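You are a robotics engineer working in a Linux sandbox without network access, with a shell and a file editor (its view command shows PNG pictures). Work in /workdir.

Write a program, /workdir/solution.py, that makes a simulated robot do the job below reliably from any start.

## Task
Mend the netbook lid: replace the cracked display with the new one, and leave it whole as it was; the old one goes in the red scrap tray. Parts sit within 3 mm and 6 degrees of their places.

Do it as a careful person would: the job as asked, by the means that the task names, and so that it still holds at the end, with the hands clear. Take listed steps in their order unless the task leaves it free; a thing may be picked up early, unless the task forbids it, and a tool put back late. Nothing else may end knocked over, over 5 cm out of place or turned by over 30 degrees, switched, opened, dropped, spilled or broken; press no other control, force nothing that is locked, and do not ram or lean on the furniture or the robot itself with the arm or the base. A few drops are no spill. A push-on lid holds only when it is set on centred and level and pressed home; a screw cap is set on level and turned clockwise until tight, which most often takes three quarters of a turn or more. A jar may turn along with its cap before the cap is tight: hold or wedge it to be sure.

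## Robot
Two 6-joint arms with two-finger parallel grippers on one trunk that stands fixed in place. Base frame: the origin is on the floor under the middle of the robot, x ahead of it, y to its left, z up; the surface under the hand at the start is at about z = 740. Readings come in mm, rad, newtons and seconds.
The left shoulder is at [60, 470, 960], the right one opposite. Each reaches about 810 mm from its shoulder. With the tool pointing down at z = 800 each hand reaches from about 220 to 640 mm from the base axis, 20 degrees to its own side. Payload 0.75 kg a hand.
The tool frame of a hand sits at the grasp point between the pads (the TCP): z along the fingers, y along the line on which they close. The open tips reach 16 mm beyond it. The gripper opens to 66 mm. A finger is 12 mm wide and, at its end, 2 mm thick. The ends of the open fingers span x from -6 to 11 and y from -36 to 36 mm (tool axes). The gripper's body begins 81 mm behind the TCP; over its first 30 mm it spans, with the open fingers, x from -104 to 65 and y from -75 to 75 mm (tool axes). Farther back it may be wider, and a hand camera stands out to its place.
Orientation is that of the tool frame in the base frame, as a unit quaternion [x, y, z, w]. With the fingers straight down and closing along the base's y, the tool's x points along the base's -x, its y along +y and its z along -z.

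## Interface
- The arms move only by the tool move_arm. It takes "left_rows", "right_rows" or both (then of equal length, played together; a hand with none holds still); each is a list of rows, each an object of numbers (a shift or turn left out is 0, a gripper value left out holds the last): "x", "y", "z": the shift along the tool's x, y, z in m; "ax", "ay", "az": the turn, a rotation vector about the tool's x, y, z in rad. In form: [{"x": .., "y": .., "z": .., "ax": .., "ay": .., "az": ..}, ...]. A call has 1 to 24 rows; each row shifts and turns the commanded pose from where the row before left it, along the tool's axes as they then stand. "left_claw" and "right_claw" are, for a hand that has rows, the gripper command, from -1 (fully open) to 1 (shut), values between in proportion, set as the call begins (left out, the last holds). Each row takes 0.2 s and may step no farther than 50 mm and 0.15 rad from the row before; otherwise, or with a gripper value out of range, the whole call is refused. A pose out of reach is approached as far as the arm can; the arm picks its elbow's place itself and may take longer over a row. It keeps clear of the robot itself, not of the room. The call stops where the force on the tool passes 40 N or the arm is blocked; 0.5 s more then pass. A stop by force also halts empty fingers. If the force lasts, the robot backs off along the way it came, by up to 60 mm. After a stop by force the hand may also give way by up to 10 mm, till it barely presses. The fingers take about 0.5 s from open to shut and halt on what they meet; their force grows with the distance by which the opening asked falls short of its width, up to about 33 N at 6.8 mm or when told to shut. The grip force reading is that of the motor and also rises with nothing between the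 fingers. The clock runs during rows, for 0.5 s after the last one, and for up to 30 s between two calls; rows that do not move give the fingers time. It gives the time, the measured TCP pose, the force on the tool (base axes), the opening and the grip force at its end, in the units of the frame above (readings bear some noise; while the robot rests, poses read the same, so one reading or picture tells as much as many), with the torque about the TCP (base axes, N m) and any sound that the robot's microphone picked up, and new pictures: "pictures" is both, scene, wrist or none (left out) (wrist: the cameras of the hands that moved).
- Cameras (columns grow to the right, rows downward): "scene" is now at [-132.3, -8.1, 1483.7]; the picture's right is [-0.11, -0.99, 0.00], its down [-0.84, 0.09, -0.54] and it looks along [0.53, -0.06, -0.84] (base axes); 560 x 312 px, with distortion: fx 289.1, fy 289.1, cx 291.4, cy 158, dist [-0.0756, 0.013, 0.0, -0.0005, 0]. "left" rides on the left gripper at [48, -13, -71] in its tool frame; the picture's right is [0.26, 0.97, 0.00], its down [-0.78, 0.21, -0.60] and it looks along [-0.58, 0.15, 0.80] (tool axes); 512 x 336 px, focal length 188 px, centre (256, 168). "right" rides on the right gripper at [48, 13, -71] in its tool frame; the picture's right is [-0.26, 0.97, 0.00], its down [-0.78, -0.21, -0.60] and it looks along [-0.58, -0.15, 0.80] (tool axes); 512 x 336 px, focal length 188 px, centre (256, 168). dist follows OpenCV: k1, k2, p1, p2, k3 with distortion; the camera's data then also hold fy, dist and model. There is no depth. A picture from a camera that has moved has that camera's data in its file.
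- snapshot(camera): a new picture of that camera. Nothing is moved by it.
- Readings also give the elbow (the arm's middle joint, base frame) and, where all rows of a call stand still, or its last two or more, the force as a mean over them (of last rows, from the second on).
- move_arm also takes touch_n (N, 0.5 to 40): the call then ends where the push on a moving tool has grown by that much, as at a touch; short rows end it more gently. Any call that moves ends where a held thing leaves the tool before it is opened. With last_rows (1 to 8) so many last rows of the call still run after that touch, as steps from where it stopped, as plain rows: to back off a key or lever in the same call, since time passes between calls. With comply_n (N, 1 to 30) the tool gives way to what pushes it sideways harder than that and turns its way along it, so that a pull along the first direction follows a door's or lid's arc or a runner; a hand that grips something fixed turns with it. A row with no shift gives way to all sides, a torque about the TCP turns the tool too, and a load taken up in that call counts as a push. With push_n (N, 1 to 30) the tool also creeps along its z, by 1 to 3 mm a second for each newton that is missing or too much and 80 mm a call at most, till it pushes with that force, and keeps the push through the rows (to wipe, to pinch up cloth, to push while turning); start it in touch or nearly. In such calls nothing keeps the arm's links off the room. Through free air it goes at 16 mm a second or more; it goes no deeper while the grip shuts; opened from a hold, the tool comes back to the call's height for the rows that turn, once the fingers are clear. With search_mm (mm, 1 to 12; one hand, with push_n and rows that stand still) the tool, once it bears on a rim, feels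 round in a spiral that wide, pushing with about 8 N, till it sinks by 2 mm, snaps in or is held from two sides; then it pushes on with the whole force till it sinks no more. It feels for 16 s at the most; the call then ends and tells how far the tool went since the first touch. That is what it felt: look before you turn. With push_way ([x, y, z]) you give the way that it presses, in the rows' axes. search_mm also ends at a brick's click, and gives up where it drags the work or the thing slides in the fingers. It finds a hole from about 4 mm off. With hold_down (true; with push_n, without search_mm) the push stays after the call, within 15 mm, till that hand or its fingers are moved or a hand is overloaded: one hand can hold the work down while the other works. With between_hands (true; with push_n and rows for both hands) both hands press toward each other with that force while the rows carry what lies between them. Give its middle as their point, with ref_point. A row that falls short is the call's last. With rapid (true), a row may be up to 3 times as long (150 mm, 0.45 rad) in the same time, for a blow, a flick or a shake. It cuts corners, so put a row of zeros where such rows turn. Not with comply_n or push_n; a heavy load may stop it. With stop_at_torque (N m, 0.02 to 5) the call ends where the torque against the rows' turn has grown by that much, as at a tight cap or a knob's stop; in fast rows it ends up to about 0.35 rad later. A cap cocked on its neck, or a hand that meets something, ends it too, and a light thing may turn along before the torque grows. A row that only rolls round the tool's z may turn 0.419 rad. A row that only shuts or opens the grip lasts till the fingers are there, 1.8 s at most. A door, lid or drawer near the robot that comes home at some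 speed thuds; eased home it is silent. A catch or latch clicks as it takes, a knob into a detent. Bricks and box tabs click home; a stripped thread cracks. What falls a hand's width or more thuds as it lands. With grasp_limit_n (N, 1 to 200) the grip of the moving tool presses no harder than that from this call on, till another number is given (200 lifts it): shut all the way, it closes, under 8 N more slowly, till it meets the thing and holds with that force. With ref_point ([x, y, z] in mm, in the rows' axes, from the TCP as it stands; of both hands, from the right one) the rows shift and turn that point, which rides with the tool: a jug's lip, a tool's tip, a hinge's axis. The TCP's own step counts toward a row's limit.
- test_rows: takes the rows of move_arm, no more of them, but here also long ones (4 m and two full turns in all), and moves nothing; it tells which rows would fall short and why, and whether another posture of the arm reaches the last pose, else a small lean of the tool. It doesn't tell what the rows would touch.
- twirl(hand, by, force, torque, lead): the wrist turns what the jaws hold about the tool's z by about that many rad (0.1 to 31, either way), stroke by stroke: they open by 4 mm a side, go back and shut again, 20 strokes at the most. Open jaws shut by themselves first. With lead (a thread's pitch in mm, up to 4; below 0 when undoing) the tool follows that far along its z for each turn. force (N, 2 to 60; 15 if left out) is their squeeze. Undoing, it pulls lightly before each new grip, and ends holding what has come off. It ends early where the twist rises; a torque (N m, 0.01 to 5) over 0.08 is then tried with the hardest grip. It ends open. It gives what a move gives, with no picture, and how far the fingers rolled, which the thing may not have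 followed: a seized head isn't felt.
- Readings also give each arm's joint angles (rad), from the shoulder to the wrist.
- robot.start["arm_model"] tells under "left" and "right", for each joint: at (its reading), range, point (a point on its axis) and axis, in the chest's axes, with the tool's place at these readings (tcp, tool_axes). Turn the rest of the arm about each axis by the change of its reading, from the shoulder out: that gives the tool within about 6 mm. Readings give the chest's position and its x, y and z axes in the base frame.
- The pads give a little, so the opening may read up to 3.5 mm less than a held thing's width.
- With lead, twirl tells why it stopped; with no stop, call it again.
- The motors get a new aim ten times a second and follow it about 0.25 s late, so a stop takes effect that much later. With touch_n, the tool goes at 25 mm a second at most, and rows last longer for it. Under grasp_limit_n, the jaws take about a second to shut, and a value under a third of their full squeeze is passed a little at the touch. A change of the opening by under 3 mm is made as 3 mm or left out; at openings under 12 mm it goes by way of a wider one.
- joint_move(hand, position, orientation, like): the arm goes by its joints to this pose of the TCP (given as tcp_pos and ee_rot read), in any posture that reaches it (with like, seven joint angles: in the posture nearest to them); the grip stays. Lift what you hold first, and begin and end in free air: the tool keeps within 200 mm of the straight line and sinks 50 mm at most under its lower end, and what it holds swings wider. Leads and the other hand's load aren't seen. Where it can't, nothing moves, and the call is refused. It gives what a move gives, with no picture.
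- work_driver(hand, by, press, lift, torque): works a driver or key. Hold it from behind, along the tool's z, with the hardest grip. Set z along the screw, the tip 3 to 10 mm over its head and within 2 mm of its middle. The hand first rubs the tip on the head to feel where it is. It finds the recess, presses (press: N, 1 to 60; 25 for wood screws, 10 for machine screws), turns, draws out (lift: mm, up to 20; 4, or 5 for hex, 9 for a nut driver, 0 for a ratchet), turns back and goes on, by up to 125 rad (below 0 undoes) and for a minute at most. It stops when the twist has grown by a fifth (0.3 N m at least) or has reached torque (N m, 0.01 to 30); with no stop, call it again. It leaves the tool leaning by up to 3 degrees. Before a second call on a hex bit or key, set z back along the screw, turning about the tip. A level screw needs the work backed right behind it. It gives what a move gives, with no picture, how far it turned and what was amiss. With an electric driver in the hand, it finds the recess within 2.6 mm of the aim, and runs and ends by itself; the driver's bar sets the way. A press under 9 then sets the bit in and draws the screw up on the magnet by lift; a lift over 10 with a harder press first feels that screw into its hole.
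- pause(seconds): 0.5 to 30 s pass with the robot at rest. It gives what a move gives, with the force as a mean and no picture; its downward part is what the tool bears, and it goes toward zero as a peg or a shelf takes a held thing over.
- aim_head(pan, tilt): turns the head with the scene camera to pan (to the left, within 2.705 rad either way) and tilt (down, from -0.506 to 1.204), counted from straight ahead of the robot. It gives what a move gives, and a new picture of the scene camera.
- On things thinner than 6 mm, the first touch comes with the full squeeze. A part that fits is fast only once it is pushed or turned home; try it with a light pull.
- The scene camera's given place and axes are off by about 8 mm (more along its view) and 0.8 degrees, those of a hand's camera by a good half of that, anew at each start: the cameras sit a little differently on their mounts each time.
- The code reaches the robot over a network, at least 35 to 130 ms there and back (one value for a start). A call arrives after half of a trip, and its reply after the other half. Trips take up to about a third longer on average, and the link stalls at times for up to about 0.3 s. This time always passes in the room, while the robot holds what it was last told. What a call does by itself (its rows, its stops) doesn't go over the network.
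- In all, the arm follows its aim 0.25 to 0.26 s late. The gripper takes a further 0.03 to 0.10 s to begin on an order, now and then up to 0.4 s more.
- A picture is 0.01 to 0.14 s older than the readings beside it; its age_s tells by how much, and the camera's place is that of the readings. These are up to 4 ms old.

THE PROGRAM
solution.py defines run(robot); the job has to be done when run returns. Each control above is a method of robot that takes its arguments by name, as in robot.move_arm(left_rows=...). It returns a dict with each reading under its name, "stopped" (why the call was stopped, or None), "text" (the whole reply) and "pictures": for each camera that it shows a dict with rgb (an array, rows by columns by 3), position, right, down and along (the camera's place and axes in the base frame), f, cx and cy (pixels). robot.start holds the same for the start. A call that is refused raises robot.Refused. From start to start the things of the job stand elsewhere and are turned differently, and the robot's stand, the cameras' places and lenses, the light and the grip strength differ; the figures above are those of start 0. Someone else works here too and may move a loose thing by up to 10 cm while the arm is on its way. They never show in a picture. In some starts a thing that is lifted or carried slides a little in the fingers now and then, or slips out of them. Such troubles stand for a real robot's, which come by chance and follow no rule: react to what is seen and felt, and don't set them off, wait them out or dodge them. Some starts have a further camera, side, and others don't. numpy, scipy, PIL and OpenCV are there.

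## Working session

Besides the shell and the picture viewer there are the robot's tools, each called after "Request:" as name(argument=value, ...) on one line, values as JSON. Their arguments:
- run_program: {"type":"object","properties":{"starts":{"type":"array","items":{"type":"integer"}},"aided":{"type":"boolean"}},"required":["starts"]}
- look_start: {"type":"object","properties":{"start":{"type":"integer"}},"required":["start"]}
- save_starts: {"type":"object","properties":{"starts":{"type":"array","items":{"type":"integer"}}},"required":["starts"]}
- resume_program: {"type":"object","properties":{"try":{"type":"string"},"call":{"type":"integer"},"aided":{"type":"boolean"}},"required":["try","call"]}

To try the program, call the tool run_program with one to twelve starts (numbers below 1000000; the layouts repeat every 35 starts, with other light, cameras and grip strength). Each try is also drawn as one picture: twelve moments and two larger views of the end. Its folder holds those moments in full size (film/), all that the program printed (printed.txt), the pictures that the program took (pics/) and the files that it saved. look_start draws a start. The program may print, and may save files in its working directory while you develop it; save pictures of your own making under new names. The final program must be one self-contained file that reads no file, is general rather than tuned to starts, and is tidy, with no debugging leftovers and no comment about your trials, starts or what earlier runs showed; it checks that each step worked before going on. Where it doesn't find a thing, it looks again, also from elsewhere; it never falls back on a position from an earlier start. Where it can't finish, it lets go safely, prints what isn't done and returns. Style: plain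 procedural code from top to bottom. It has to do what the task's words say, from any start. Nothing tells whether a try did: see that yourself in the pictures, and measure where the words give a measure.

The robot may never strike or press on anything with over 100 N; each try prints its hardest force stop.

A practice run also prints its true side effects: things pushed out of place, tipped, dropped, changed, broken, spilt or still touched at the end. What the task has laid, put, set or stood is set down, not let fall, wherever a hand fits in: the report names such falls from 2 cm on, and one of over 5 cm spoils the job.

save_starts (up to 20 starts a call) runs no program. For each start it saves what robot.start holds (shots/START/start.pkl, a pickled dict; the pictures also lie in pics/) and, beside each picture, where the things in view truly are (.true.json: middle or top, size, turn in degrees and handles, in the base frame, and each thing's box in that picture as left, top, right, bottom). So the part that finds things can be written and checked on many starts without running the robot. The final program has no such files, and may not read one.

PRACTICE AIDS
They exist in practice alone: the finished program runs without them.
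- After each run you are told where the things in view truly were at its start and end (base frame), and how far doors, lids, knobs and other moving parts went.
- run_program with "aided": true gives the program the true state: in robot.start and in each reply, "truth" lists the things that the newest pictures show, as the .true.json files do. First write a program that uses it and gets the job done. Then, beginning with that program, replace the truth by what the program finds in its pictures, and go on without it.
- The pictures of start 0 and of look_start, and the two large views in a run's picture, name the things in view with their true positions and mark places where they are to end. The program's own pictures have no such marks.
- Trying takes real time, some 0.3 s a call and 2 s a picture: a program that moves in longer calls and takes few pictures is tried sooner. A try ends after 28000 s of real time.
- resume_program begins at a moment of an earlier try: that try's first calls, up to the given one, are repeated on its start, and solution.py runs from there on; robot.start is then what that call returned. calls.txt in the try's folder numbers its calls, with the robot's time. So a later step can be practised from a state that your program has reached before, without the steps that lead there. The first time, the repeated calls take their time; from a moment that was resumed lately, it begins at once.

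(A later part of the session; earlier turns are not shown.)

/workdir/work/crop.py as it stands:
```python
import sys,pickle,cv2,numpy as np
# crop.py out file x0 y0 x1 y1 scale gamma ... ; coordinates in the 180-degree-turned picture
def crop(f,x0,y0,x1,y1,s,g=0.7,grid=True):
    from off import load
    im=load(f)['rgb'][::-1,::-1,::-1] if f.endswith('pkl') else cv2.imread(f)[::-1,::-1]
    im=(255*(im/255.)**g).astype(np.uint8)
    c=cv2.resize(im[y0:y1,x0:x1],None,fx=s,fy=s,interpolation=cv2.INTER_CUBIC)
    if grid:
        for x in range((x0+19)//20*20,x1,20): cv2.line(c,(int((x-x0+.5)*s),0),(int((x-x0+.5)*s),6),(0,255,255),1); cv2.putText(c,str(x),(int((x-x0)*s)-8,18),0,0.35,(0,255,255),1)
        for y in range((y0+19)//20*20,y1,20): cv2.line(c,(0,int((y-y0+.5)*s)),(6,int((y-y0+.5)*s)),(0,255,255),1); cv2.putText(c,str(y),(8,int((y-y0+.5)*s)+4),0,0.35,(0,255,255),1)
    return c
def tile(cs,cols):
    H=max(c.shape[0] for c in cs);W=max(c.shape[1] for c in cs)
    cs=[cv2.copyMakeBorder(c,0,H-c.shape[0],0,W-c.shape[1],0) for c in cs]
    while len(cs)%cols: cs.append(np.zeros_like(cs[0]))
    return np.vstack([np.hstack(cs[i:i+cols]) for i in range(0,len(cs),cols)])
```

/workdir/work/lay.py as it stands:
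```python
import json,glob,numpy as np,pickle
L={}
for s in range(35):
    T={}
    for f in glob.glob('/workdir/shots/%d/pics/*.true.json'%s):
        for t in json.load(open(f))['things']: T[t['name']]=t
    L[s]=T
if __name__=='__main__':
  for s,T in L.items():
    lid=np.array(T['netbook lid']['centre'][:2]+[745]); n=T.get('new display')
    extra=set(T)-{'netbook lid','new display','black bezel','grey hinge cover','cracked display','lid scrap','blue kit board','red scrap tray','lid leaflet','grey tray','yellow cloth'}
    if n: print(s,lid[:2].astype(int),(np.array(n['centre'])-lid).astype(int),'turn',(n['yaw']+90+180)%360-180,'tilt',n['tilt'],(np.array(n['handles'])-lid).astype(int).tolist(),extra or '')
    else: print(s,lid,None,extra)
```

```bash
cd /workdir/work; cat src/80_handle.py; cat nv.py; cat pl.py; cat ag2.py
```

```text
# ---------------------------------------------------------------- taking, carrying and fitting

CARRY_HEIGHT = 36.0                                          # of a carried part's underside


def bring(arms, arm):
    """Make room for an arm to work."""
    for other in arms:
        if other is not arm and other.part is None and not other.parked:
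            park(other)
            other.parked = True
    arm.parked = False


def level_at(part, pose, yaw):
    return shift(*pose[:2, 3], CARRY_HEIGHT - part.box[4]) @ turn("z", yaw)


def carrying(part, goal, spin):
    """A part's poses on its way: up, round by spin degrees, and across."""
    yaws = yaw_of(goal) - np.linspace(spin, 0, int(abs(spin) / 45 + 0.9) + 1)
    way = goal[:3, 3] - part.pose[:3, 3]
    legs = int(np.linalg.norm(way) / 110) + 1
    return ([level_at(part, part.pose, yaw) for yaw in yaws]
            + [level_at(part, shift(*way * (i + 1) / legs) @ part.pose, yaw_of(goal)) for i in range(legs)])


def plan_grip(arms, part, goal):
    """The arm, the hand's pose on the part and the turn in degrees that suit best to take it to goal."""
    options = []
    for arm in arms:
        distance = np.linalg.norm(goal[:2, 3] + arm.state[6:8] - arm.pivots[1][:2])
        for point, cost in part.grips:
            for flip in (0, 180):
                for lean in range(-24 if part.large else 0, 31 if flip else 43, 6):
                    tip = np.add(point, (0, 0, 4.85 * abs(np.sin(np.radians(lean)))))
                    options.append((cost + abs(lean) + flip / 20 + distance / 50, arm, hand_at(tip, flip, lean)))
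    short = (yaw_of(goal) - yaw_of(part.pose) + 180) % 360 - 180
    for _, arm, hand in sorted(options, key=lambda option: option[0]):
        joints = joints_for(arm, part.pose @ hand, 18, slack=0.2)
        if joints is not None and joints_for(arm, goal @ hand, 18, slack=0.2) is not None:
            for spin in (short, short - np.copysign(360, short)):
                poses = [pose @ hand for pose in [part.pose] + carrying(part, goal, spin) + [goal]]
                if way_through(arm, poses, 50, joints) is not None:
                    return arm, hand, spin
    raise Unfinished("no hand can take the %s to its place" % part.name)


def opening(part):
    return part.width + (10 if part.width < 10 else 13)


def holding(arm):
    return abs(arm.gap - arm.part.width + 0.5) < 2.5


def check_resting(arm, kit, part, deviation):
    """Measure a part again from where the hand is."""
    fit = refit(kit, part, [look(arm, kit)], part.pose, deviation)
    note('rest', part.name, '%.2f' % fit.share, fit.count, dg(offset(fit.pose, part.pose)), truth_of(part))  # dev
    if fit.share < CONFIRMED - 0.08:
        part.fast = False
        raise Again("the %s is not where it was" % part.name)
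    if not part.fast:
        part.pose = fit.pose


def take(arm, kit, part, hand):
    """Close in on a part, looking at it on the way, and grip it."""
    travel(arm, shift(z=55) @ part.pose @ hand, gap=opening(part))
    check_resting(arm, kit, part, spread((5, 5, 3), 2) if part.large else spread((4, 4, 0.5), (0.5, 0.5, 8)))
    settle(arm, shift(z=16) @ part.pose @ hand, 1.5)
    check_resting(arm, kit, part, spread(2, 0.7) if part.large else spread((2, 2, 0.5), (0.5, 0.5, 4)))
    pose = part.pose @ hand
    settle(arm, shift(z=12) @ pose, 1.0)
    arm.work = part
    if part.shape is display_shape:
        for depth in (1, 2.5, 4):
            move(arm, shift(z=-depth) @ pose, stride=4, free=False)
            if tool_pose(arm)[2, 3] < pose[2, 3] + 0.6:
                break
    else:
        settle(arm, pose, 1.0, stride=5, tries=5)
    note('at grip', dg(offset(tool_pose(arm), pose)))  # dev
    set_gap(arm, 0)
    hand = inverse(part.pose) @ tool_pose(arm)
    part.rest = part.pose if part.aside is None else part.aside
    arm.part, arm.grip, part.fast = part, inverse(hand), False
    if not holding(arm):
        raise Again("the fingers missed the %s" % part.name)


def measure_held(arm, kit, helper=None):
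    """Measure how the held part sits in the hand; a helper's camera watches its far end."""
    part = arm.part
    if not holding(arm):
        raise Again("the %s slipped from the fingers" % part.name)
    views = [look(eye, kit) for eye in (arm, helper) if eye is not None]
    pads = tool_pose(arm) @ shift(3, 0, 12)
    if part.large:
        steady, slid = spread((0.7, 0.5, 0.7), (3, 1.5 if helper else 0.7, 0.7)), spread((5, 0.7, 3), (6, 6, 1.5))
    else:
        steady, slid = spread((1, 0.4, 0.6), (0.7, 2, 0.7)), spread((4, 0.5, 3), (1, 10, 1))
    fit = refit(kit, part, views, part.pose, steady, pads)
    if fit.merit < 0.8:
        other = refit(kit, part, views, part.pose, slid, pads)
        note('  wide %.2f steady %.2f' % (other.merit, fit.merit))  # dev
        fit = other if other.merit > fit.merit + 0.1 else fit
    note('held', part.name, '%.2f' % fit.share, fit.count, 'gap', arm.gap, 'change', dg(offset(fit.pose, part.pose)), 'pose', dg(offset(fit.pose, part.seat)), truth_of(part))  # dev
    if fit.share < CONFIRMED - 0.12:
        raise Again("the %s is not seen in the hand" % part.name)
    part.pose, arm.grip = fit.pose, inverse(tool_pose(arm)) @ fit.pose


def move_part(arm, *poses, **options):
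    done = move(arm, *[pose @ inverse(arm.grip) for pose in poses], **options)
    if not holding(arm):
        raise Again("the %s slipped from the fingers" % arm.part.name)
    return done


def settle_part(arm, pose, within):
    settle(arm, pose @ inverse(arm.grip), within, carry(arm.grip, corners(arm.part.box)), stride=6)


def carry_over(arm, kit, goal, spin):
    """Lift the held part and carry it till it hangs over goal."""
    part = arm.part
    start = yaw_of(part.pose)
    move_part(arm, shift(z=CARRY_HEIGHT - carry(part.pose, corners(part.box))[:, 2].min()) @ part.pose,
              stride=4, free=False)
    measure_held(arm, kit)
    spin -= (yaw_of(part.pose) - start + 180) % 360 - 180
    for pose in carrying(part, goal, spin)[int(part.pose[2, 3] > CARRY_HEIGHT - part.box[4] - 5):]:
        move_part(arm, pose, stride=14)
        measure_held(arm, kit)


def let_go(arm):
    """Open the fingers and draw them back upward."""
    part = arm.part
    relax(arm)
    arm.part = None
    set_gap(arm, opening(part) - 2)
    move(arm, shift(z=30) @ tool_pose(arm), stride=6)


def set_down(arm, kit, goal):
    settle_part(arm, shift(z=22 if arm.part.large else 6) @ goal, 2.0)
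    move_part(arm, shift(z=-1) @ goal, stride=4, free=False, push=1)
    note('down', dg(offset(arm.part.pose, goal)))  # dev
    let_go(arm)


def watch(helper, kit, arm):
    """Bring the free hand's camera to the far end of a large part's seat."""
    pose = reaching(helper, np.array([-30, -arm.sign * 165, 95]), -helper.sign * 80)
    helper.parked = False
    travel(helper, pose, gap=FULL_GAP)


def seated(part, pose):
    level, upright = misfit(pose, part.seat, corners(part.box))
    note('misfit', round(level, 1), round(upright, 1))  # dev
    return level < 1.8 and upright < 2.6


def lower_in(arm, kit, helper):
    """Lower the held part into its guides."""
    part = arm.part
    for attempt in range(6):
        settle_part(arm, shift(z=part.entry + (12 if part.large else 4)) @ part.seat, 1.5)
        measure_held(arm, kit, helper)
        settle_part(arm, shift(z=part.entry + (3.5 if part.large else 2)) @ part.seat, 0.9 if part.large else 0.6)
        note('hover', dg(offset(part.pose, part.seat)))  # dev
        for _ in range(2):
            move_part(arm, part.seat, stride=2.5, free=False, push=3)
            note('lowered', dg(offset(part.pose, part.seat)), arm.force, part.clicked)  # dev
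            measure_held(arm, kit, helper)
            if part.clicked or seated(part, part.pose):
                return
            if not part.large or misfit(part.pose, part.seat, corners(part.box))[0] > 1.2:
                break
        move_part(arm, shift(z=part.entry + 6) @ part.pose, stride=4, free=False)
    raise Again("the %s does not go into its guides" % part.name)


def press_held(arm):
    """Push the held part home till it clicks."""
    part = arm.part
    for push in (12, 17, 22, 28):
        if not part.clicked:
            move_part(arm, shift(z=part.seat[2, 3] - part.pose[2, 3]) @ part.pose, stride=2, free=False, push=push)
            note('pressed', push, dg(offset(part.pose, part.seat)), arm.force, part.clicked)  # dev


def press_resting(arms, kit, part):
    """Push a part home with shut fingertips: the bezel on both side bars at once, a small part in its middle."""
    if part.large:
        spots = [(arm, (-3, arm.sign * 122.4, BEZEL[5] + 1), -arm.sign * 80) for arm in arms]
    else:
        spots = [(nearest(arms, part.seat[:3, 3]), part.seat[:3, 3] + (0, 0, 1), 0)]
        bring(arms, spots[0][0])
    poses = []
    for arm, point, yaw in spots:
        pose = reaching(arm, np.array(point), yaw, 15)
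        if pose is None:
            raise Unfinished("the %s hand cannot press the %s" % (arm.side, part.name))
        pose = shift(z=tip_of(pose)[2] - carry(pose, TIP_CORNERS)[:, 2].min()) @ pose
        arm.work, arm.parked = part, False
        travel(arm, shift(z=30) @ pose, gap=FULL_GAP / 2)
        look(arm, kit)
        set_gap(arm, 0)
        settle(arm, shift(z=7) @ pose, 1.5)
        poses.append((arm, pose))
    for push in (6, 12, 18, 24) if part.large else (10, 16, 22, 28):
        for arm, pose in poses:
            if not part.clicked:
                move(arm, pose, stride=3, free=False, push=push)
                note('pushed', arm.side, push, tip_of(tool_pose(arm)), arm.force, part.clicked)  # dev
    for arm, pose in poses:
        relax(arm)
        move(arm, shift(z=30) @ pose, stride=8, free=False)
        set_gap(arm, FULL_GAP)


def holder_of(arms, kit, part, goal):
    """Take a part with the hand that suits best, and carry it over goal; gives that arm."""
    if not part.fast:
        find(arms, kit, part)
    arm, hand, spin = plan_grip(arms, part, goal)
    note('plan', part.name, arm.side, tip_of(hand), hand[:3, 2], hand[0, 0], spin)  # dev
    bring(arms, arm)
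    take(arm, kit, part, hand)
    carry_over(arm, kit, goal, spin)
    return arm


def take_out(arms, kit, part):
    """Take a part off the lid and set it down aside."""
    arm = holder_of(arms, kit, part, part.aside)
    set_down(arm, kit, part.aside)
    check_resting(arm, kit, part, part.freedom / 3)


def in_tray(kit, part):
    inside = carry(inverse(kit["tray"].pose) @ part.pose, corners(part.box))
    note('in tray', inside.round(1).tolist())  # dev
    return (np.abs(inside[:, :2]) < (TRAY[1], TRAY[3])).all() and inside[:, 2].max() < TRAY[4] + 9


def scrap(arms, kit, part):
    """Lay the old display in the scrap tray."""
    tray = kit["tray"]
    find(arms, kit, tray)
    if not part.fast:
        find(arms, kit, part)
        if in_tray(kit, part):
            return
    arm = holder_of(arms, kit, part, tray.pose @ IN_TRAY)
    check_resting(arm, kit, tray, tray.freedom / 3)
    set_down(arm, kit, tray.pose @ IN_TRAY)
    check_resting(arm, kit, part, part.freedom / 3)
    if not in_tray(kit, part):
        raise Again("the old display does not lie in the tray")


def put_in(arms, kit, part):
    """Fetch a part and fit it in its seat."""
    part.clicked = False
    arm = holder_of(arms, kit, part, part.seat)
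    helper = next(other for other in arms if other is not arm) if part.large else None
    if helper:
        watch(helper, kit, arm)
    lower_in(arm, kit, helper)
    if not part.large:
        press_held(arm)
    let_go(arm)
    if part.shape is not display_shape and not part.clicked:
        press_resting(arms, kit, part)
    views = [look(eye, kit) for eye in arms if not eye.parked]
    fit = refit(kit, part, views, part.seat, spread(2, 1))
    part.pose = fit.pose
    note('final', part.name, '%.2f' % fit.share, dg(offset(part.pose, part.seat)), part.clicked, truth_of(part))  # dev
    if not (part.clicked or part.shape is display_shape and seated(part, part.pose)):
        raise Again("the %s is not home" % part.name)
    part.pose, part.fast = part.seat, True


def recover(arms, kit):
    """Empty the hands without a fall and lift them clear."""
    for arm in arms:
        part = arm.part
        if part is not None and holding(arm):
            goal = part.rest
            move(arm, level_at(part, part.pose, yaw_of(part.pose)) @ inverse(arm.grip), stride=5, free=False)
            move(arm, level_at(part, goal, yaw_of(goal)) @ inverse(arm.grip), stride=12)
            set_down(arm, kit, goal)
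        elif not arm.parked:
            arm.part = None
            relax(arm)
            if part is not None:
                set_gap(arm, opening(part))
            move(arm, raised(tool_pose(arm), CLEAR_HEIGHT), stride=8, free=False)
# nv.py run from to [skip-regex] : compact notes
import sys,re
run,a,b=sys.argv[1],int(sys.argv[2]),int(sys.argv[3]); skip=sys.argv[4] if len(sys.argv)>4 else None
n=0
for l in open('/workdir/runs/%s/notes.txt'%run):
    m=re.search(r'#(\d+)|call (\d+)',l)
    if m: n=int(m.group(1) or m.group(2))
    if a<=n<=b and not re.search(r'correct . 0(\.\d+)? \[0\. 0\. 0|green|in tray',l) and not (skip and re.search(skip,l)):
        l=re.sub(r'-?\d+\.\d*',lambda m:('%.1f'%float(m.group()) if abs(float(m.group()))>=1 or 'share' in l or not re.match(r'0\.\d\d$',m.group()) else m.group()[1:]),l)
        print(re.sub(r' +',' ',l).replace('-0.0','0').replace('.0 ',' ').replace('[ ','[').replace('; the commanded pose is now the measured one','').strip()[:190])
from off import *
from lay import L
import time
for s,T in L.items():
    st=load('../shots/%d/start.pkl'%s); arms=[new_arm(SimpleNamespace(start=st),x) for x in ('left','right')]
    lid=np.array(T['netbook lid']['centre'][:2]+[745.])
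    for a in arms: a.state[6:9]=lid
    kit=new_kit(); n=T['new display']; out=[]; t=time.time()
    kit['new display'].pose=shift(*(np.array(n['centre'])-lid))@turn('z',n['yaw']+90)@shift(-3.8,0,-15.6)
    for name,p in kit.items():
        if name=='tray' or (name!='new display' and s not in (0,2,4,7,9,15)): continue
        try: a,h,sp=plan_grip(arms,p,p.seat if p.aside is None else p.aside); out.append('%s:%s %s lean%d flip%d spin%d'%(name,a.side[0],tip_of(h)[:2].round().astype(int),round(np.degrees(np.arcsin(h[0,2]))),h[0,0]>0,sp))
        except Unfinished as e: out.append(str(e))
    print(s,'; '.join(out),'%.1fs'%(time.time()-t))
# scene + part agreement overlays
from off import *
def agim(f,scale=1.5,crop=None):
    arm,kit,v,d=getv(f); sh=correct(arm,kit,v); im=canvas(v,scale,.6,d['rgb'])
    s=match_edges(v,v.camera,*fixed_scene(kit,v.camera[:3,3],False),2); e=edge_errors(v,v.camera,s.points,s,2)[0]; ok=agreement(e,s)
    for u,k in zip((s.pixels+.5)*scale,ok): cv2.circle(im,(int(u[0]*8),int(u[1]*8)),10,(0,255,0) if k else (0,0,255),-1,cv2.LINE_AA,3)
    for n,p in kit.items():
        if p.pose is not None and not p.fast: over(im,v,placed(p.pose,p.shape,v.camera[:3,3])[0],solids_of(kit),scale,(0,255,255))
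    im=flip(im)
    if crop: im=im[int(crop[2]*scale):int(crop[3]*scale),int(crop[0]*scale):int(crop[1]*scale)].copy()
    cv2.putText(im,'%s %.2f'%(f[-18:],sh),(4,16),0,0.5,(0,255,255),1); return im
if __name__=='__main__':
    ims=[agim('../runs/%s.pkl'%f,float(sys.argv[1])) for f in sys.argv[2:]]
    cv2.imwrite('a.png',tile(ims,2) if len(ims)>1 else ims[0])
```

```bash
cd /workdir/work; ls ../runs | tail -20; cat off.py; cat lay.py | head -20; python3 pl.py; ls ../runs/021_start6 | head -20
```

```text
016_start0
017_start0
018_start0
019_start0
020_start0
020_start1
020_start2
020_start3
021_start10
021_start11
021_start12
021_start13
021_start14
021_start2
021_start4
021_start5
021_start6
021_start7
021_start8
021_start9
import pickle, glob, copy, sys, os
import core
from core import *
from crop import tile
np.set_printoptions(suppress=True, linewidth=170, precision=2)
class In(pickle.Unpickler):
    def persistent_load(s, n): return None if n == 'robot' else getattr(core,n)
def load(f): return In(open(f,'rb')).load()
def getv(f):
    d=load(f); arm=d['arm']; kit=d['kit']
    if kit and isinstance(kit['tray'],dict):
        old=kit; kit=new_kit(); arm.part=None
        for k,p in old.items(): kit[k].pose=p['pose']; kit[k].fast=p['fast'] and p['pose'] is not None
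    for k,p in (kit or {}).items():
        for a,b in vars(new_kit()[k]).items():
            if a=='freedom' or not hasattr(p,a): setattr(p,a,b)
    v=make_view(arm,d['pic']); v.raw=d['rgb']
    return arm, kit, v, d
def canvas(view,scale=2,gamma=0.65,raw=None):
    im=(255*(np.clip(view.rgb if raw is None else raw,0,255)[:,:,::-1]/255.)**gamma).astype(np.uint8)
    return cv2.resize(im,None,fx=scale,fy=scale,interpolation=cv2.INTER_CUBIC)
def over(im,view,edges,solids,scale=2,col=(0,255,0),cam=None):
    s=edge_samples(view,view.camera if cam is None else cam,edges,solids)
    for u in (s.pixels+.5)*scale: cv2.circle(im,(int(u[0]*8),int(u[1]*8)),9,col,-1,cv2.LINE_AA,3)
    return im
def scene(view,kit,scale=2,raw=None,gamma=.65):
    im=canvas(view,scale,gamma,raw); e,so=fixed_scene(kit,view.camera[:3,3],False); over(im,view,e,so,scale)
    for n,p in kit.items():
        if p.pose is not None and not p.fast: over(im,view,placed(p.pose,p.shape,view.camera[:3,3])[0],so,scale,(0,255,255))
    return im
def flip(im,text=None):
    im=im[::-1,::-1].copy()
    if text: cv2.putText(im,text,(4,16),0,0.5,(0,255,255),1)
    return im
def dg(e): return np.r_[e[:3],np.degrees(e[3:])]
import json,glob,numpy as np,pickle
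L={}
for s in range(35):
    T={}
    for f in glob.glob('/workdir/shots/%d/pics/*.true.json'%s):
        for t in json.load(open(f))['things']: T[t['name']]=t
    L[s]=T
if __name__=='__main__':
  for s,T in L.items():
    lid=np.array(T['netbook lid']['centre'][:2]+[745]); n=T.get('new display')
    extra=set(T)-{'netbook lid','new display','black bezel','grey hinge cover','cracked display','lid scrap','blue kit board','red scrap tray','lid leaflet','grey tray','yellow cloth'}
    if n: print(s,lid[:2].astype(int),(np.array(n['centre'])-lid).astype(int),'turn',(n['yaw']+90+180)%360-180,'tilt',n['tilt'],(np.array(n['handles'])-lid).astype(int).tolist(),extra or '')
    else: print(s,lid,None,extra)
0 left cover:l [-2  0] lean0 flip0 spin0; right cover:r [-2  0] lean0 flip0 spin0; bezel:l [ -3 122] lean0 flip0 spin0; plug:l [-1  0] lean12 flip0 spin0; old display:l [  7 121] lean0 flip0 spin0; new display:r [   7 -121] lean0 flip0 spin19 0.2s
1 new display:r [   7 -121] lean0 flip0 spin-183 0.1s
2 left cover:l [-2  0] lean0 flip0 spin0; right cover:l [-2  0] lean0 flip0 spin0; bezel:l [ -3 122] lean0 flip0 spin0; plug:l [-1  0] lean0 flip0 spin0; old display:l [  7 121] lean0 flip0 spin0; new display:r [   7 -121] lean30 flip0 spin92 0.3s
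3 new display:r [   7 -121] lean0 flip0 spin-2 0.1s
4 left cover:l [-2  0] lean0 flip0 spin0; right cover:r [-2  0] lean0 flip0 spin0; bezel:l [ -3 122] lean0 flip0 spin0; plug:l [-1  0] lean0 flip0 spin0; old display:l [  7 121] lean0 flip0 spin0; new display:r [   7 -121] lean12 flip0 spin-182 0.3s
5 new display:r [   7 -121] lean24 flip1 spin145 0.9s
6 new display:r [   7 -121] lean0 flip0 spin92 0.1s
7 left cover:l [-2  0] lean0 flip0 spin0; right cover:r [-2  0] lean0 flip0 spin0; bezel:l [ -3 122] lean6 flip0 spin0; plug:r [-1  0] lean0 flip0 spin0; old display:r [   7 -121] lean0 flip0 spin0; new display:r [   7 -121] lean0 flip0 spin62 0.2s
8 new display:r [   7 -121] lean0 flip0 spin-2 0.0s
9 left cover:r [-2  0] lean0 flip0 spin0; right cover:r [-2  0] lean0 flip0 spin0; bezel:l [ -3 122] lean24 flip0 spin0; plug:r [-1  0] lean0 flip0 spin0; old display:r [   7 -121] lean0 flip0 spin0; new display:r [   7 -121] lean0 flip0 spin132 0.3s
10 new display:r [   7 -121] lean30 flip0 spin92 0.2s
11 new display:r [   7 -121] lean6 flip1 spin138 0.2s
12 new display:r [   7 -121] lean0 flip0 spin22 0.1s
13 new display:r [   7 -121] lean24 flip1 spin145 0.8s
14 new display:r [   7 -121] lean0 flip0 spin-182 0.2s
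15 left cover:r [-2  0] lean0 flip0 spin0; right cover:r [-2  0] lean0 flip0 spin0; no hand can take the bezel to its place; plug:r [-1  0] lean0 flip0 spin0; old display:r [   7 -121] lean0 flip0 spin0; new display:r [   7 -121] lean0 flip0 spin89 0.5s
16 new display:r [   7 -121] lean0 flip0 spin-5 0.1s
17 new display:r [   7 -121] lean0 flip0 spin-167 0.1s
18 new display:r [   7 -121] lean12 flip1 spin126 0.3s
19 new display:r [   7 -121] lean0 flip0 spin20 0.1s
20 new display:r [   7 -121] lean0 flip0 spin31 0.1s
21 new display:r [   7 -121] lean0 flip0 spin5 0.1s
22 new display:r [   7 -121] lean0 flip0 spin91 0.1s
23 new display:r [   7 -121] lean0 flip0 spin104 0.1s
24 new display:r [   7 -121] lean0 flip0 spin30 0.1s
25 new display:r [   7 -121] lean0 flip0 spin-175 0.1s
26 new display:r [   7 -121] lean0 flip0 spin122 0.2s
27 new display:r [   7 -121] lean0 flip0 spin-196 0.3s
28 new display:r [   7 -121] lean0 flip0 spin-191 0.3s
29 new display:r [   7 -121] lean0 flip0 spin-102 0.1s
30 new display:r [   7 -121] lean12 flip0 spin83 0.1s
31 new display:r [   7 -121] lean0 flip0 spin-86 0.1s
32 new display:r [   7 -121] lean0 flip0 spin-172 0.1s
33 new display:r [   7 -121] lean0 flip0 spin-62 0.1s
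34 new display:r [   7 -121] lean12 flip0 spin62 0.1s
calls.txt
cp_0.pkl
cp_1.pkl
cp_2.pkl
cp_3.pkl
cp_4.pkl
cp_5.pkl
film
film.png
log.pkl
notes.txt
pics
printed.txt
solution.py
v0004l.pkl
v0007l.pkl
v0009l.pkl
v0011l.pkl
v0013l.pkl
v0015l.pkl
```

View /workdir/start0/pics/000_scene.png

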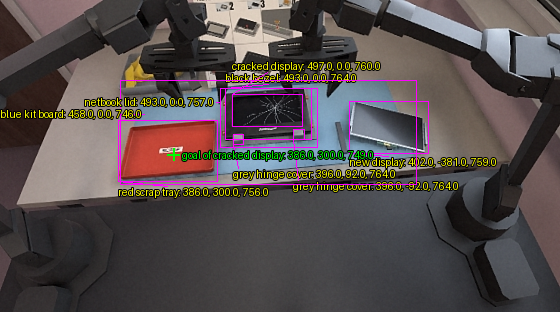

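```bash
cd /workdir/work; python3 lay.py | cut -c1-140; for s in 5 11 13; do echo == $s; grep -n "checkpoint 5" ../runs/021_start$s/notes.txt; awk '/checkpoint 5/{f=1} f' ../runs/021_start$s/notes.txt | grep -v "green\|correct" | head -16 | cut -c1-200 | sed 's/  */ /g'; done
```

```text
0 [493   0] [ -91 -381   14] turn -19.0 tilt 5 [[-49, -269, 26], [-127, -496, 6]] 
1 [493   0] [-123 -339   14] turn -177.0 tilt 0 [[-120, -459, 17], [-132, -219, 17]] 
2 [493 100] [ -78 -320   12] turn -92.0 tilt 4 [[42, -328, 15], [-198, -319, 14]] 
3 [493   0] [ -96 -380   14] turn 2.0 tilt 6 [[-96, -260, 28], [-90, -500, 4]] 
4 [493  50] [ -61 -323   14] turn -178.0 tilt 0 [[-59, -443, 17], [-69, -203, 17]] 
5 [493   0] [ -78 -338   14] turn -145.0 tilt 0 [[-12, -439, 17], [-150, -241, 17]] 
6 [493   0] [ -49 -254   13] turn -92.0 tilt 5 [[71, -262, 15], [-169, -253, 15]] 
7 [493 -50] [ -71 -319   14] turn -62.0 tilt 0 [[37, -265, 17], [-176, -378, 17]] 
8 [493   0] [ -69 -319   14] turn 2.0 tilt 0 [[-70, -199, 17], [-62, -439, 17]] 
9 [ 493 -100] [ -54 -339   14] turn -132.0 tilt 0 [[33, -423, 17], [-145, -261, 17]] 
10 [493 100] [ -94 -314   12] turn -92.0 tilt 4 [[26, -322, 15], [-214, -313, 14]] 
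11 [493   0] [ -74 -305   14] turn -138.0 tilt 0 [[4, -396, 17], [-158, -218, 17]] 
12 [493   0] [ -19 -310   13] turn -22.0 tilt 3 [[30, -199, 13], [-61, -423, 17]] 
13 [493   0] [ -93 -343   14] turn -145.0 tilt 0 [[-28, -444, 17], [-164, -246, 17]] 
14 [493   0] [ -89 -356   14] turn -178.0 tilt 0 [[-88, -476, 17], [-96, -236, 17]] 
15 [ 543 -150] [-120 -287   14] turn -89.0 tilt 0 [[0, -289, 17], [-240, -291, 17]] 
16 [493   0] [ -50 -356   14] turn 5.0 tilt 5 [[-56, -236, 17], [-37, -476, 15]] 
17 [493   0] [ -57 -305   14] turn 167.0 tilt 0 [[-88, -421, 17], [-32, -187, 17]] 
18 [493  50] [ -81 -324   14] turn -126.0 tilt 0 [[14, -399, 17], [-180, -255, 17]] 
19 [493 -50] [ -97 -349   14] turn -20.0 tilt 0 [[-53, -237, 17], [-135, -463, 17]] 
20 [493   0] [ -23 -307   13] turn -31.0 tilt 3 [[42, -205, 12], [-81, -413, 18]] 
21 [493   0] [ -93 -317   14] turn -5.0 tilt 0 [[-80, -197, 17], [-100, -437, 17]] 
22 [493 -50] [-115 -322   12] turn -91.0 tilt 4 [[5, -328, 15], [-235, -323, 15]] 
23 [493   0] [ -67 -272   12] turn -104.0 tilt 3 [[49, -305, 13], [-185, -246, 16]] 
24 [493   0] [ -45 -357   14] turn -30.0 tilt 3 [[19, -255, 13], [-102, -463, 20]] 
25 [493 -50] [-154 -351   14] turn 175.0 tilt 0 [[-168, -471, 17], [-146, -231, 17]] 
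26 [493   0] [ -82 -322   14] turn -122.0 tilt 0 [[18, -389, 17], [-186, -261, 17]] 
27 [493   0] [ -69 -319   14] turn -164.0 tilt 0 [[-38, -436, 17], [-106, -204, 17]] 
28 [493   0] [ -57 -326   14] turn -169.0 tilt 0 [[-38, -445, 17], [-83, -208, 17]] 
29 [493 -50] [ -84 -281   14] turn 102.0 tilt 0 [[-203, -304, 17], [33, -252, 17]] 
30 [493  50] [ -16 -299   13] turn -83.0 tilt 3 [[104, -287, 9], [-135, -318, 21]] 
31 [ 493 -100] [ -70 -375   14] turn 86.0 tilt 0 [[-190, -363, 17], [50, -381, 17]] 
32 [493   0] [ -79 -349   14] turn 172.0 tilt 0 [[-98, -468, 17], [-66, -230, 17]] 
33 [493   0] [ -88 -394   12] turn 62.0 tilt 5 [[-192, -335, 21], [20, -448, 10]] 
34 [493  50] [ -17 -292   13] turn -62.0 tilt 3 [[91, -239, 10], [-122, -351, 20]] 
== 5
80:== checkpoint 5 call 176 t 262.3
== checkpoint 5 call 176 t 262.3
#180 search new display 0.69/152 0.68/150 0.69/152 0.93/200 0.92/199 0.91/199 0.69/150 0.68/149 0.70/155 0.85/182 0.81/174 0.82/177
#180 found new display [ -75.34 -336.61 -2.14] 0.93 yaw -145.2 tilt 0.7 T(-78 -338 14 yaw -145 tilt 0)
#180 plan new display right [ 7. -120.7 16.57] [ 0.41 0. -0.91] 0.9135454576426011 145.15013906813624
#183 rest new display 0.72 178 [ 0.39 -0.17 0.71 -0.34 0.37 0.16] T(-78 -338 14 yaw -145 tilt 0)
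#185 rest new display 0.72 166 [-0.2 0.67 0. 0.14 0.15 -0.12] T(-78 -338 14 yaw -145 tilt 0)
#189 at grip [ 0.05 -0.3 1.46 -0.16 0.06 -0.02]
#192 wide 0.62 steady 0.64
#192 held new display 0.65 96 gap 5.5 change [ 0.71 0.57 -0.7 0.09 0.72 0.77] pose [ -73.05 -334.31 26.51 -0.46 0.48 -144.35] T(-77 -338 38 yaw -145 tilt 2)
#194 wide 0.60 steady 0.57
#194 held new display 0.57 82 gap 5.5 change [-0.27 0.17 -0.37 -0.05 0.21 0.06] pose [ -72.13 -332. 28.3 0.53 0.38 -108.07] T(-73 -338 39 yaw -109 tilt 2)
#196 wide 0.62 steady 0.57
#196 held new display 0.57 83 gap 5.5 change [ 0.19 -0.48 -1.1 -0.2 0.5 -0.27] pose [ -72.21 -334.23 27.77 -0.19 0.32 -72.45] T(-69 -339 40 yaw -73 tilt 2)
#198 wide 0.69 steady 0.68
#198 held new display 0.68 99 gap 5.5 change [-0.13 0.46 0.47 0.19 -0.18 0.19] pose [ -74.53 -333.85 28.52 0.29 0.02 -35.92] T(-69 -337 41 yaw -37 tilt 2)
AGAIN the right arm cannot reach [ -66. -454. 44.]
== 11
79:== checkpoint 5 call 165 t 264.1
== checkpoint 5 call 165 t 264.1
#169 search new display 0.68/135 0.68/135 0.68/135 0.91/175 0.91/175 0.91/175 0.68/135 0.68/136 0.67/135 0.92/177 0.91/177 0.91/177
#169 found new display [ -71.92 -303.19 -2.08] 0.92 yaw -137.7 tilt 0.1 T(-74 -305 14 yaw -138 tilt 0)
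#169 plan new display right [ 7. -120.7 14.6] [-0. 0. -1.] 1.0 137.69988613038458
#172 rest new display 0.75 147 [-0.15 -0.19 0.78 0.06 0.12 0.02] T(-74 -305 14 yaw -138 tilt 0)
#174 rest new display 0.77 122 [-0.1 0.55 -0.67 -0.03 -0.07 -0.09] T(-74 -305 14 yaw -138 tilt 0)
#178 at grip [ 0.3 -0.31 0.51 -0. -0.02 0.18]
#181 wide 0.78 steady 0.56
#181 held new display 0.79 74 gap 5.5 change [ 0.41 0.38 -4.23 1.61 1.39 0.4 ] pose [ -71.86 -301.58 21.89 -0.7 3.14 -137.46] T(-74 -304 38 yaw -138 tilt 2)
#183 wide 0.72 steady 0.69
#183 held new display 0.69 65 gap 5.5 change [ 0.11 -0.35 -0.69 0.13 0.3 -0.22] pose [ -71.97 -301.45 27.41 0.02 0.45 -91.97] T(-72 -305 43 yaw -92 tilt 0)
#185 wide 0.71 steady 0.70
#185 held new display 0.71 67 gap 5.5 change [ 0.23 -0.12 -0.62 -0.09 0.23 -0.15] pose [ -74.27 -300.85 23.32 -0.25 0.71 -46.28] T(-71 -303 39 yaw -46 tilt 1)
AGAIN the right arm cannot reach [ -66. -422. 42.]
#189 down [ 0.63 0.12 0.9 -0.23 -0.08 0.05]
#195 search new display 0.96/181
== 13
80:== checkpoint 5 call 174 t 278.3
== checkpoint 5 call 174 t 278.3
#178 search new display 0.58/114 0.58/114 0.57/114 0.85/165 0.85/165 0.84/165 0.59/116 0.60/118 0.35/48 0.80/154 0.78/151 0.32/43
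#178 found new display [ -90.39 -341.74 -2.38] 0.85 yaw -145.6 tilt 0.8 T(-93 -343 14 yaw -146 tilt 0)
#178 plan new display right [ 7. -120.7 16.57] [ 0.41 0. -0.91] 0.9135454576426011 145.5518369442924
#181 rest new display 0.76 176 [-0.39 -0.59 1.42 -0.57 0.53 -0.05] T(-93 -343 14 yaw -146 tilt 0)
#183 rest new display 0.72 155 [ 0.1 0.14 0.45 -0.25 0.03 0.04] T(-93 -343 14 yaw -146 tilt 0)
#185 at grip [-0.53 -0.26 0.42 -0.13 0.22 0.11]
#188 wide 0.73 steady 0.72
#188 held new display 0.73 116 gap 5.5 change [-0.3 0.35 -4.92 1.88 1.11 -0.14] pose [ -90.3 -341.43 22.21 -1.21 2.42 -145.49] T(-92 -343 37 yaw -146 tilt 2)
#190 wide 0.72 steady 0.71
#190 held new display 0.71 112 gap 5.5 change [-0.21 -0.32 -1.02 0.03 0.46 -0.1 ] pose [ -91.47 -341.88 26.28 -0.63 0.45 -109.45] T(-92 -344 42 yaw -109 tilt 1)
#192 wide 0.82 steady 0.79
#192 held new display 0.79 126 gap 5.5 change [-0.04 0.06 -0.26 0.05 0.1 0. ] pose [ -90. -340.73 29.24 0.19 0.22 -72.74] T(-89 -344 44 yaw -73 tilt 1)
#194 wide 0.77 steady 0.77
#194 held new display 0.77 122 gap 5.5 change [ 0.04 -0.05 -0.06 0.01 0.1 -0.06] pose [ -91.5 -340.55 27.76 0.14 0.42 -36.46] T(-89 -342 43 yaw -36 tilt 1)
AGAIN the right arm cannot reach [ -82. -462. 44.]
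```

View /workdir/runs/021_start6/film.png

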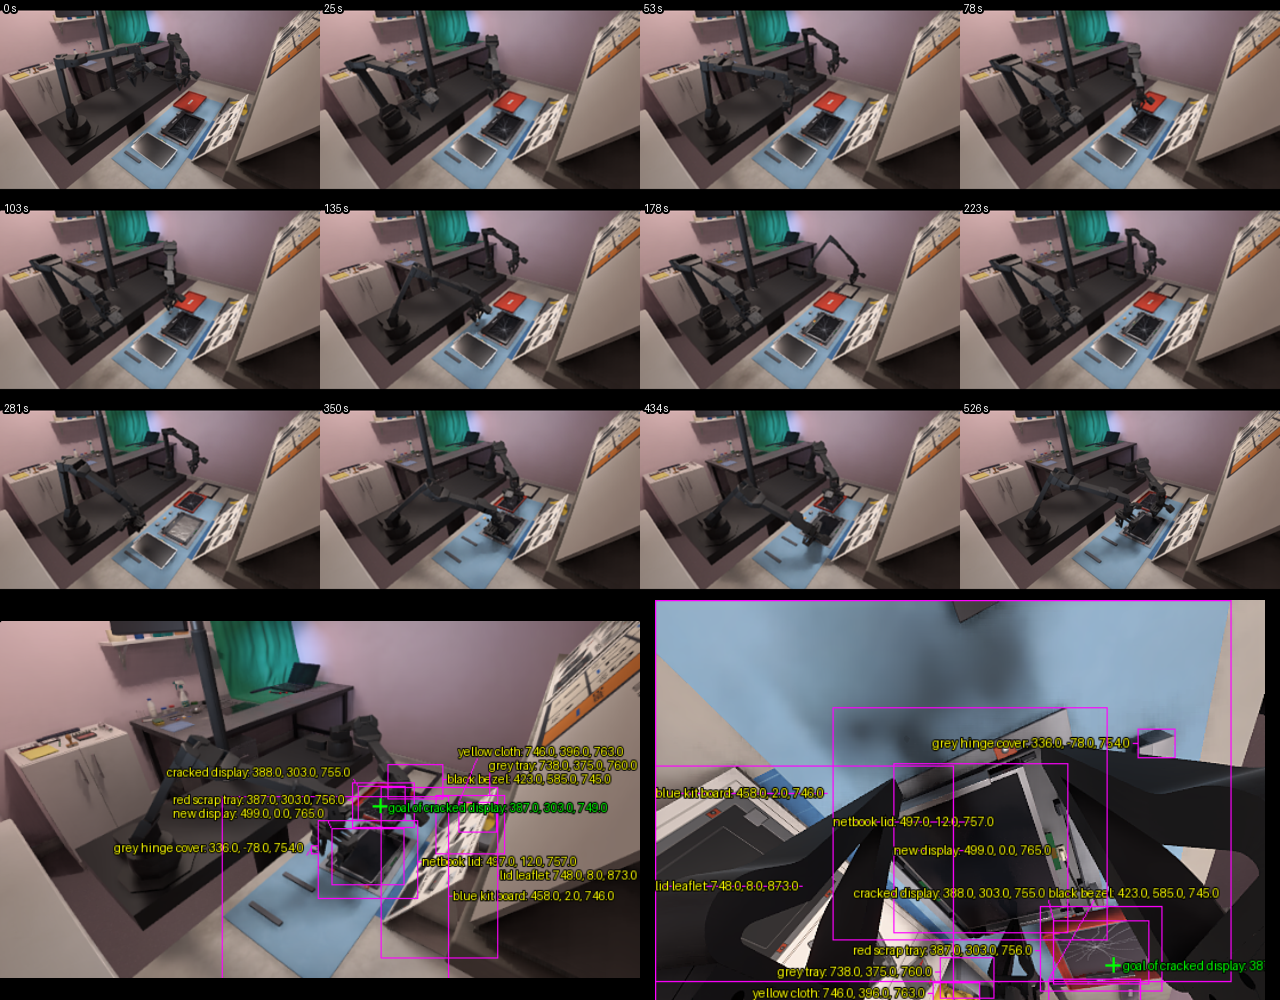

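```bash
cd /workdir/work; cat ../runs/021_start6/printed.txt | tail -12; python3 nv.py 021_start6 165 400 | head -70
```

```text
#307 again the new display slipped from the fingers
#374 again the left arm cannot reach [ 10. 121.  15.]
#374 FAILED the left arm cannot reach [ 11. 120.  41.]
real 991 s, cpu 45 s
#165 held old display .82 109 gap 5.6 change [.24 .04 -0.2 .06 -0.1 0.1 ] pose [-111.6 299 29.3 -0.5 -0.3 .06] T(-106 299 43 yaw 0 tilt 0)
#166 rest tray .97 28 [0 -1.2 0 0 0 .08] T(-107 300 11 yaw 0 tilt 0) T(245 375 15 yaw 0 tilt 0)
#169 down [1.2 -0.1 .14 0 -0.1 .05]
#173 rest old display .94 152 [0.9 1 -0.2 0.1 0 .41] T(-105 302 10 yaw 0 tilt 0)
== checkpoint 5 call 173 t 264.5
#177 search new display .63/122 .40/84 .62/123 .81/160 .57/127 .80/160 .64/126 .38/68 .63/125 .76/137 .49/86 .80/159
#177 found new display [-48.4 -249.8 -3.2] .82 yaw -92.4 tilt 4.4 T(-49 -254 13 yaw -92 tilt 5)
#177 plan new display right [7 -120.7 14.6] [0 0 -1.0] -1 92.4
#180 rest new display .79 120 [-0.3 -1.2 -0.1 -0.6 -0.5 0.2 ] T(-49 -254 13 yaw -92 tilt 5)
#182 rest new display .88 134 [-0.3 -0.1 -0.5 -0.1 -0.1 -0.1] T(-49 -254 13 yaw -92 tilt 5)
#186 at grip [.42 .53 1.6 .13 -0.2 0]
#189 wide .78 steady .41
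#189 held new display .80 97 gap 5.6 change [.91 -0.8 -5.2 -0.8 1.5 -0.2] pose [-49.4 -251.9 27.1 1.4 3.5 -92.6 ] T(-49 -254 46 yaw -93 tilt 6)
#191 held new display .87 106 gap 5.6 change [-0.1 .19 -0.6 -0.3 .04 .12] pose [-54.6 -250 24 -0.6 .37 -46.1] T(-52 -251 42 yaw -46 tilt 3)
#193 held new display .89 108 gap 5.6 change [-0.2 -0.1 -0.4 -0.2 0 .07] pose [-50.2 -251.7 25.3 -0.2 .16 .22] T(-47 -252 43 yaw 0 tilt 3)
#195 held new display .98 120 gap 5.6 change [.06 -0.1 -0.9 -0.4 -0.1 0] pose [-34 -167.9 24.3 -0.5 .21 .04] T(-30 -168 43 yaw 0 tilt 3)
#197 held new display .98 121 gap 5.6 change [.04 0 -0.1 0 -0.1 .01] pose [-17.7 -82.6 25.2 -0.3 .09 0.1 ] T(-14 -82 44 yaw 0 tilt 3)
#199 held new display .86 107 gap 5.6 change [-0.1 -0.6 -3.2 -1.5 -0.2 .06] pose [5.2 -9.4 19.4 -2.7 -0.2 -0.7] T(9 -9 30 yaw -1 tilt 6)
#216 correct l .54 [.61 -0.4 0.7 -0.2 -0.1 -0.1 ]
#216 wide .89 steady .57
#216 held new display .91 274 gap 6.2 change [3.7 -1.2 -7.6 -3.5 1.1 -2.5] pose [2 1.7 10.2 -3.3 1.1 -2.4] T(7 1 26 yaw -3 tilt 4)
#230 hover [-1.9 4.3 12.1 .28 -0.1 .43]
#231 lowered [2.4 3 9.2 .47 -0.7 .26] [-2.6 -5.9 12.1] False
#233 correct l .51 [.11 -0.1 -0.1 0 .01 0]
#233 held new display .91 272 gap 6.5 change [1.4 -0.6 -5 -2.2 -1.6 -0.4] pose [3.8 2.4 4.2 -1.8 -2.3 -0.1] T(7 2 20 yaw 0 tilt 2)
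#233 misfit 4.6 10.9
#241 wide .88 steady .40
#241 held new display .90 275 gap 6.2 change [-7 -1.9 -7.9 -3.5 1 3.0] pose [-8.2 -0.8 10.7 -3.5 1.1 3.1 ] T(-3 -1 26 yaw 3 tilt 4)
#246 hover [-0.2 -0.8 9.6 0 .04 0.1 ]
#247 lowered [0.1 -1 8.4 .09 -0.1 .18] [-10.7 -8.9 18.3] False
#249 held new display .91 284 gap 6.2 change [-2.2 -0.6 -2.1 -1 -0.8 1.1] pose [-2.1 -1.6 6.3 -0.9 -0.9 1.3] T(2 -2 22 yaw 1 tilt 1)
#249 misfit 5.8 9.3
#256 held new display .92 293 gap 6.5 change [2.2 -1.3 -8 -3.8 0 -0.9] pose [2.6 -1 9.4 -3.7 -0.2 -0.9] T(7 -1 25 yaw -1 tilt 4)
#259 hover [-0.5 .35 9.4 .03 .02 .11]
#260 lowered [-0.8 1.5 8.3 .53 -0.2 .23] [-7.1 -4.6 11.9] False
#262 held new display .89 278 gap 6.5 change [1.4 0 -1 -0.4 -1.2 -0.4] pose [.68 1.5 7.3 .17 -1.4 -0.2] T(4 0 22 yaw 0 tilt 0)
#262 misfit 1.9 9.5
#266 held new display .93 311 gap 6.5 change [-0.1 -1.7 -8.7 -4.2 0 .06] pose [-0.5 -2.4 10.2 -4 -0.1 -0.1] T(4 -3 25 yaw 0 tilt 4)
#270 hover [-0.3 0.1 9.9 -0.1 0 .21]
#271 lowered [1.1 2 10 .61 -0.1 -0.1] [-2.5 -2.2 13.2] False
#273 held new display .94 321 gap 6.5 change [.64 -0.6 -3.9 -1.8 -1.4 -0.2 ] pose [1.8 1.5 6.1 -1.2 -1.6 -0.3] T(5 1 21 yaw -1 tilt 1)
#273 misfit 3 10.8
#278 held new display .92 356 gap 6.8 change [-0.1 -1.6 -7.2 -3.3 -0.3 .12] pose [.15 -2.1 9.4 -3.6 -0.1 .05] T(4 -2 24 yaw 0 tilt 4)
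#279 hover [-0.2 -0.4 9.8 -0.2 -0.4 .05]
#280 lowered [-0.5 2.8 10.5 .92 .05 .25] [-7.6 -5.6 14.3] False
#282 held new display .91 336 gap 6.5 change [2.3 -0.3 -4.5 -1.9 -1.3 -0.9] pose [1.9 2.5 5.9 -1 -1.3 -0.6 ] T(5 2 20 yaw -1 tilt 1)
#282 misfit 4.4 9.7
#289 held new display .93 345 gap 6.5 change [-0.6 -1.7 -8.5 -3.8 -1.3 .48] pose [.49 -3 8.8 -3.9 -1.4 .44] T(4 -3 23 yaw 0 tilt 4)
#303 hover [3.1 -0.7 11.1 .16 -0.3 -0.3]
#304 lowered [3 -0.5 11.4 .38 -0.5 .04] [-3.7 -13.8 27 ] False
#306 held new display .96 348 gap 6.5 change [-2.1 -1.2 -6 -2.6 -0.7 .95] pose [.94 -1.6 5.4 -2.2 -1.2 1.0] T(4 -3 20 yaw 1 tilt 2)
#306 misfit 3.6 11.6
#307 stopped in row 5 (right hand): the held thing left the tool
AGAIN the new display slipped from the fingers
#315 search new display .26/65 1.0/44 .81/77 .25/11 1.0/43 .79/57 .25/11 .99/244 .84/202 .97/243 .85/206 .98/243 .83/201
#315 found new display [.52 -1.3 4.3] .99 yaw 1.1 tilt 2.2 T(4 -3 20 yaw 1 tilt 2)
#315 plan new display left [7 120.7 14.6] [0 0 -1.0] -1 -1.1
#318 rest new display .93 143 [.36 .01 .54 .06 .37 .11] T(4 -3 20 yaw 1 tilt 2)
#321 rest new display .93 140 [.15 .23 .02 0 0 0 ] T(4 -3 20 yaw 1 tilt 2)
#323 at grip [1.5 -0.5 .13 0 -0.3 -0.1]
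#326 held new display .94 122 gap 5.6 change [-0.3 .12 -3.5 1.5 .03 0] pose [-0.5 .91 21.3 0.2 -0.2 1.3] T(3 -1 36 yaw 1 tilt 0)
#328 held new display .83 108 gap 5.6 change [-0.3 -0.1 0.1 -0.1 .11 -0.1] pose [-0.4 1.1 26.1 0.2 .12 1.0] T(4 -1 40 yaw 1 tilt 1)
#330 held new display .85 111 gap 5.6 change [-0.1 0 -0.1 0 .06 0] pose [-0.5 .49 24.4 .14 .07 -0.1] T(3 -2 38 yaw 0 tilt 1)
#334 held new display .95 299 gap 5.6 change [-0.8 .08 -0.7 .41 -0.5 -0.1] pose [-0.4 .46 14.6 .51 -0.5 -0.1] T(4 -2 29 yaw 0 tilt 1)
#337 hover [.04 -0.6 9.7 -0.1 -0.1 -0.1]
#338 lowered [.72 -0.6 2 -0.4 -0.3 0.1 ] [1.3 -0.8 4.7] False
#340 held new display .92 286 gap 5.3 change [-1.4 -0.3 2.5 -1.3 -0.9 -0.5] pose [-0.7 -0.9 4.5 -1.7 -1.2 -0.4] T(4 -3 20 yaw 0 tilt 2)
#340 misfit 2 9.7
#345 held new display .91 289 gap 5.6 change [.58 0.5 -3.4 1.6 -1 .32] pose [0.6 -0.3 14 1.5 -0.8 .42] T(6 -3 29 yaw 1 tilt 2)
#348 hover [.63 -0.3 8.2 -0.1 -0.2 0]
```

```bash
cd /workdir/work; cat > st.py <<'E'
# st.py run-prefix : per step counts
import sys,glob,re
for d in sorted(sum([glob.glob('/workdir/runs/%s_*'%p) for p in sys.argv[1:]],[]),key=lambda s:(s[:18],int(s.split('start')[1]))):
    try: T=open(d+'/notes.txt').read()
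    except: continue
    out=[]
    for part in T.split('== checkpoint ')[1:]:
        out.append('%s:h%d%s%s%s'%(part.split()[0],part.count(' hover '),' A%d'%part.count('AGAIN') if 'AGAIN' in part else '',' S%d'%part.count('left the tool') if 'left the tool' in part else '',' F' if re.search('force on|blocked',part) else ''))
    print(d[14:],' '.join(o for o in out if not o.endswith(':h0')),'|',open(d+'/printed.txt').read().strip().split('\n')[-2][:40] if len(open(d+'/printed.txt').read().strip().split('\n'))>1 else '')
E
python3 st.py 020 021; grep -h "at grip" ../runs/021_*/notes.txt | head -0; grep -h "stopped" ../runs/02[01]_*/notes.txt | sed 's/#[0-9]*//; s/row [0-9]*//; s/[0-9.]* N/N/' | cut -c1-90 | sort | uniq -c
```

```text
020_start0 4:h0 A1 5:h1 6:h1 7:h1 8:h1 9:h1 | DONE
020_start1 5:h1 6:h1 7:h1 8:h1 9:h1 | DONE
020_start2 5:h1 6:h1 7:h0 A4 S1 | #312 FAILED gave up bezel
020_start3 5:h1 6:h1 7:h2 8:h2 9:h1 | DONE
021_start2 5:h0 A1 S1 | #194 FAILED the new display slipped from
021_start4 5:h1 6:h1 7:h1 8:h7 A2 F 9:h1 | DONE
021_start5 5:h0 A4 | #285 FAILED gave up new display
021_start6 5:h10 A2 S1 | #374 FAILED the left arm cannot reach [ 
021_start7 5:h1 A1 S1 6:h1 7:h2 A1 8:h2 9:h2 | DONE
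021_start8 5:h2 6:h1 7:h2 8:h2 9:h7 A1 | DONE
021_start9 4:h0 A1 S1 5:h1 A1 S1 6:h1 7:h1 8:h5 9:h1 | DONE
021_start10 5:h1 6:h9 A1 7:h2 8:h1 9:h1 | DONE
021_start11 5:h0 A4 | #271 FAILED gave up new display
021_start12 5:h1 6:h1 7:h1 8:h1 9:h1 | DONE
021_start13 5:h0 A4 | #290 FAILED gave up new display
021_start14 5:h1 6:h1 7:h1 8:h1 A1 9:h1 | DONE
      2     stopped in  (left hand): the force on the tool passed its limit at N (the readings are
      2     stopped in  (left hand): the held thing left the tool; the commanded pose is now the m
      4     stopped in  (right hand): the held thing left the tool; the commanded pose is now the 
```

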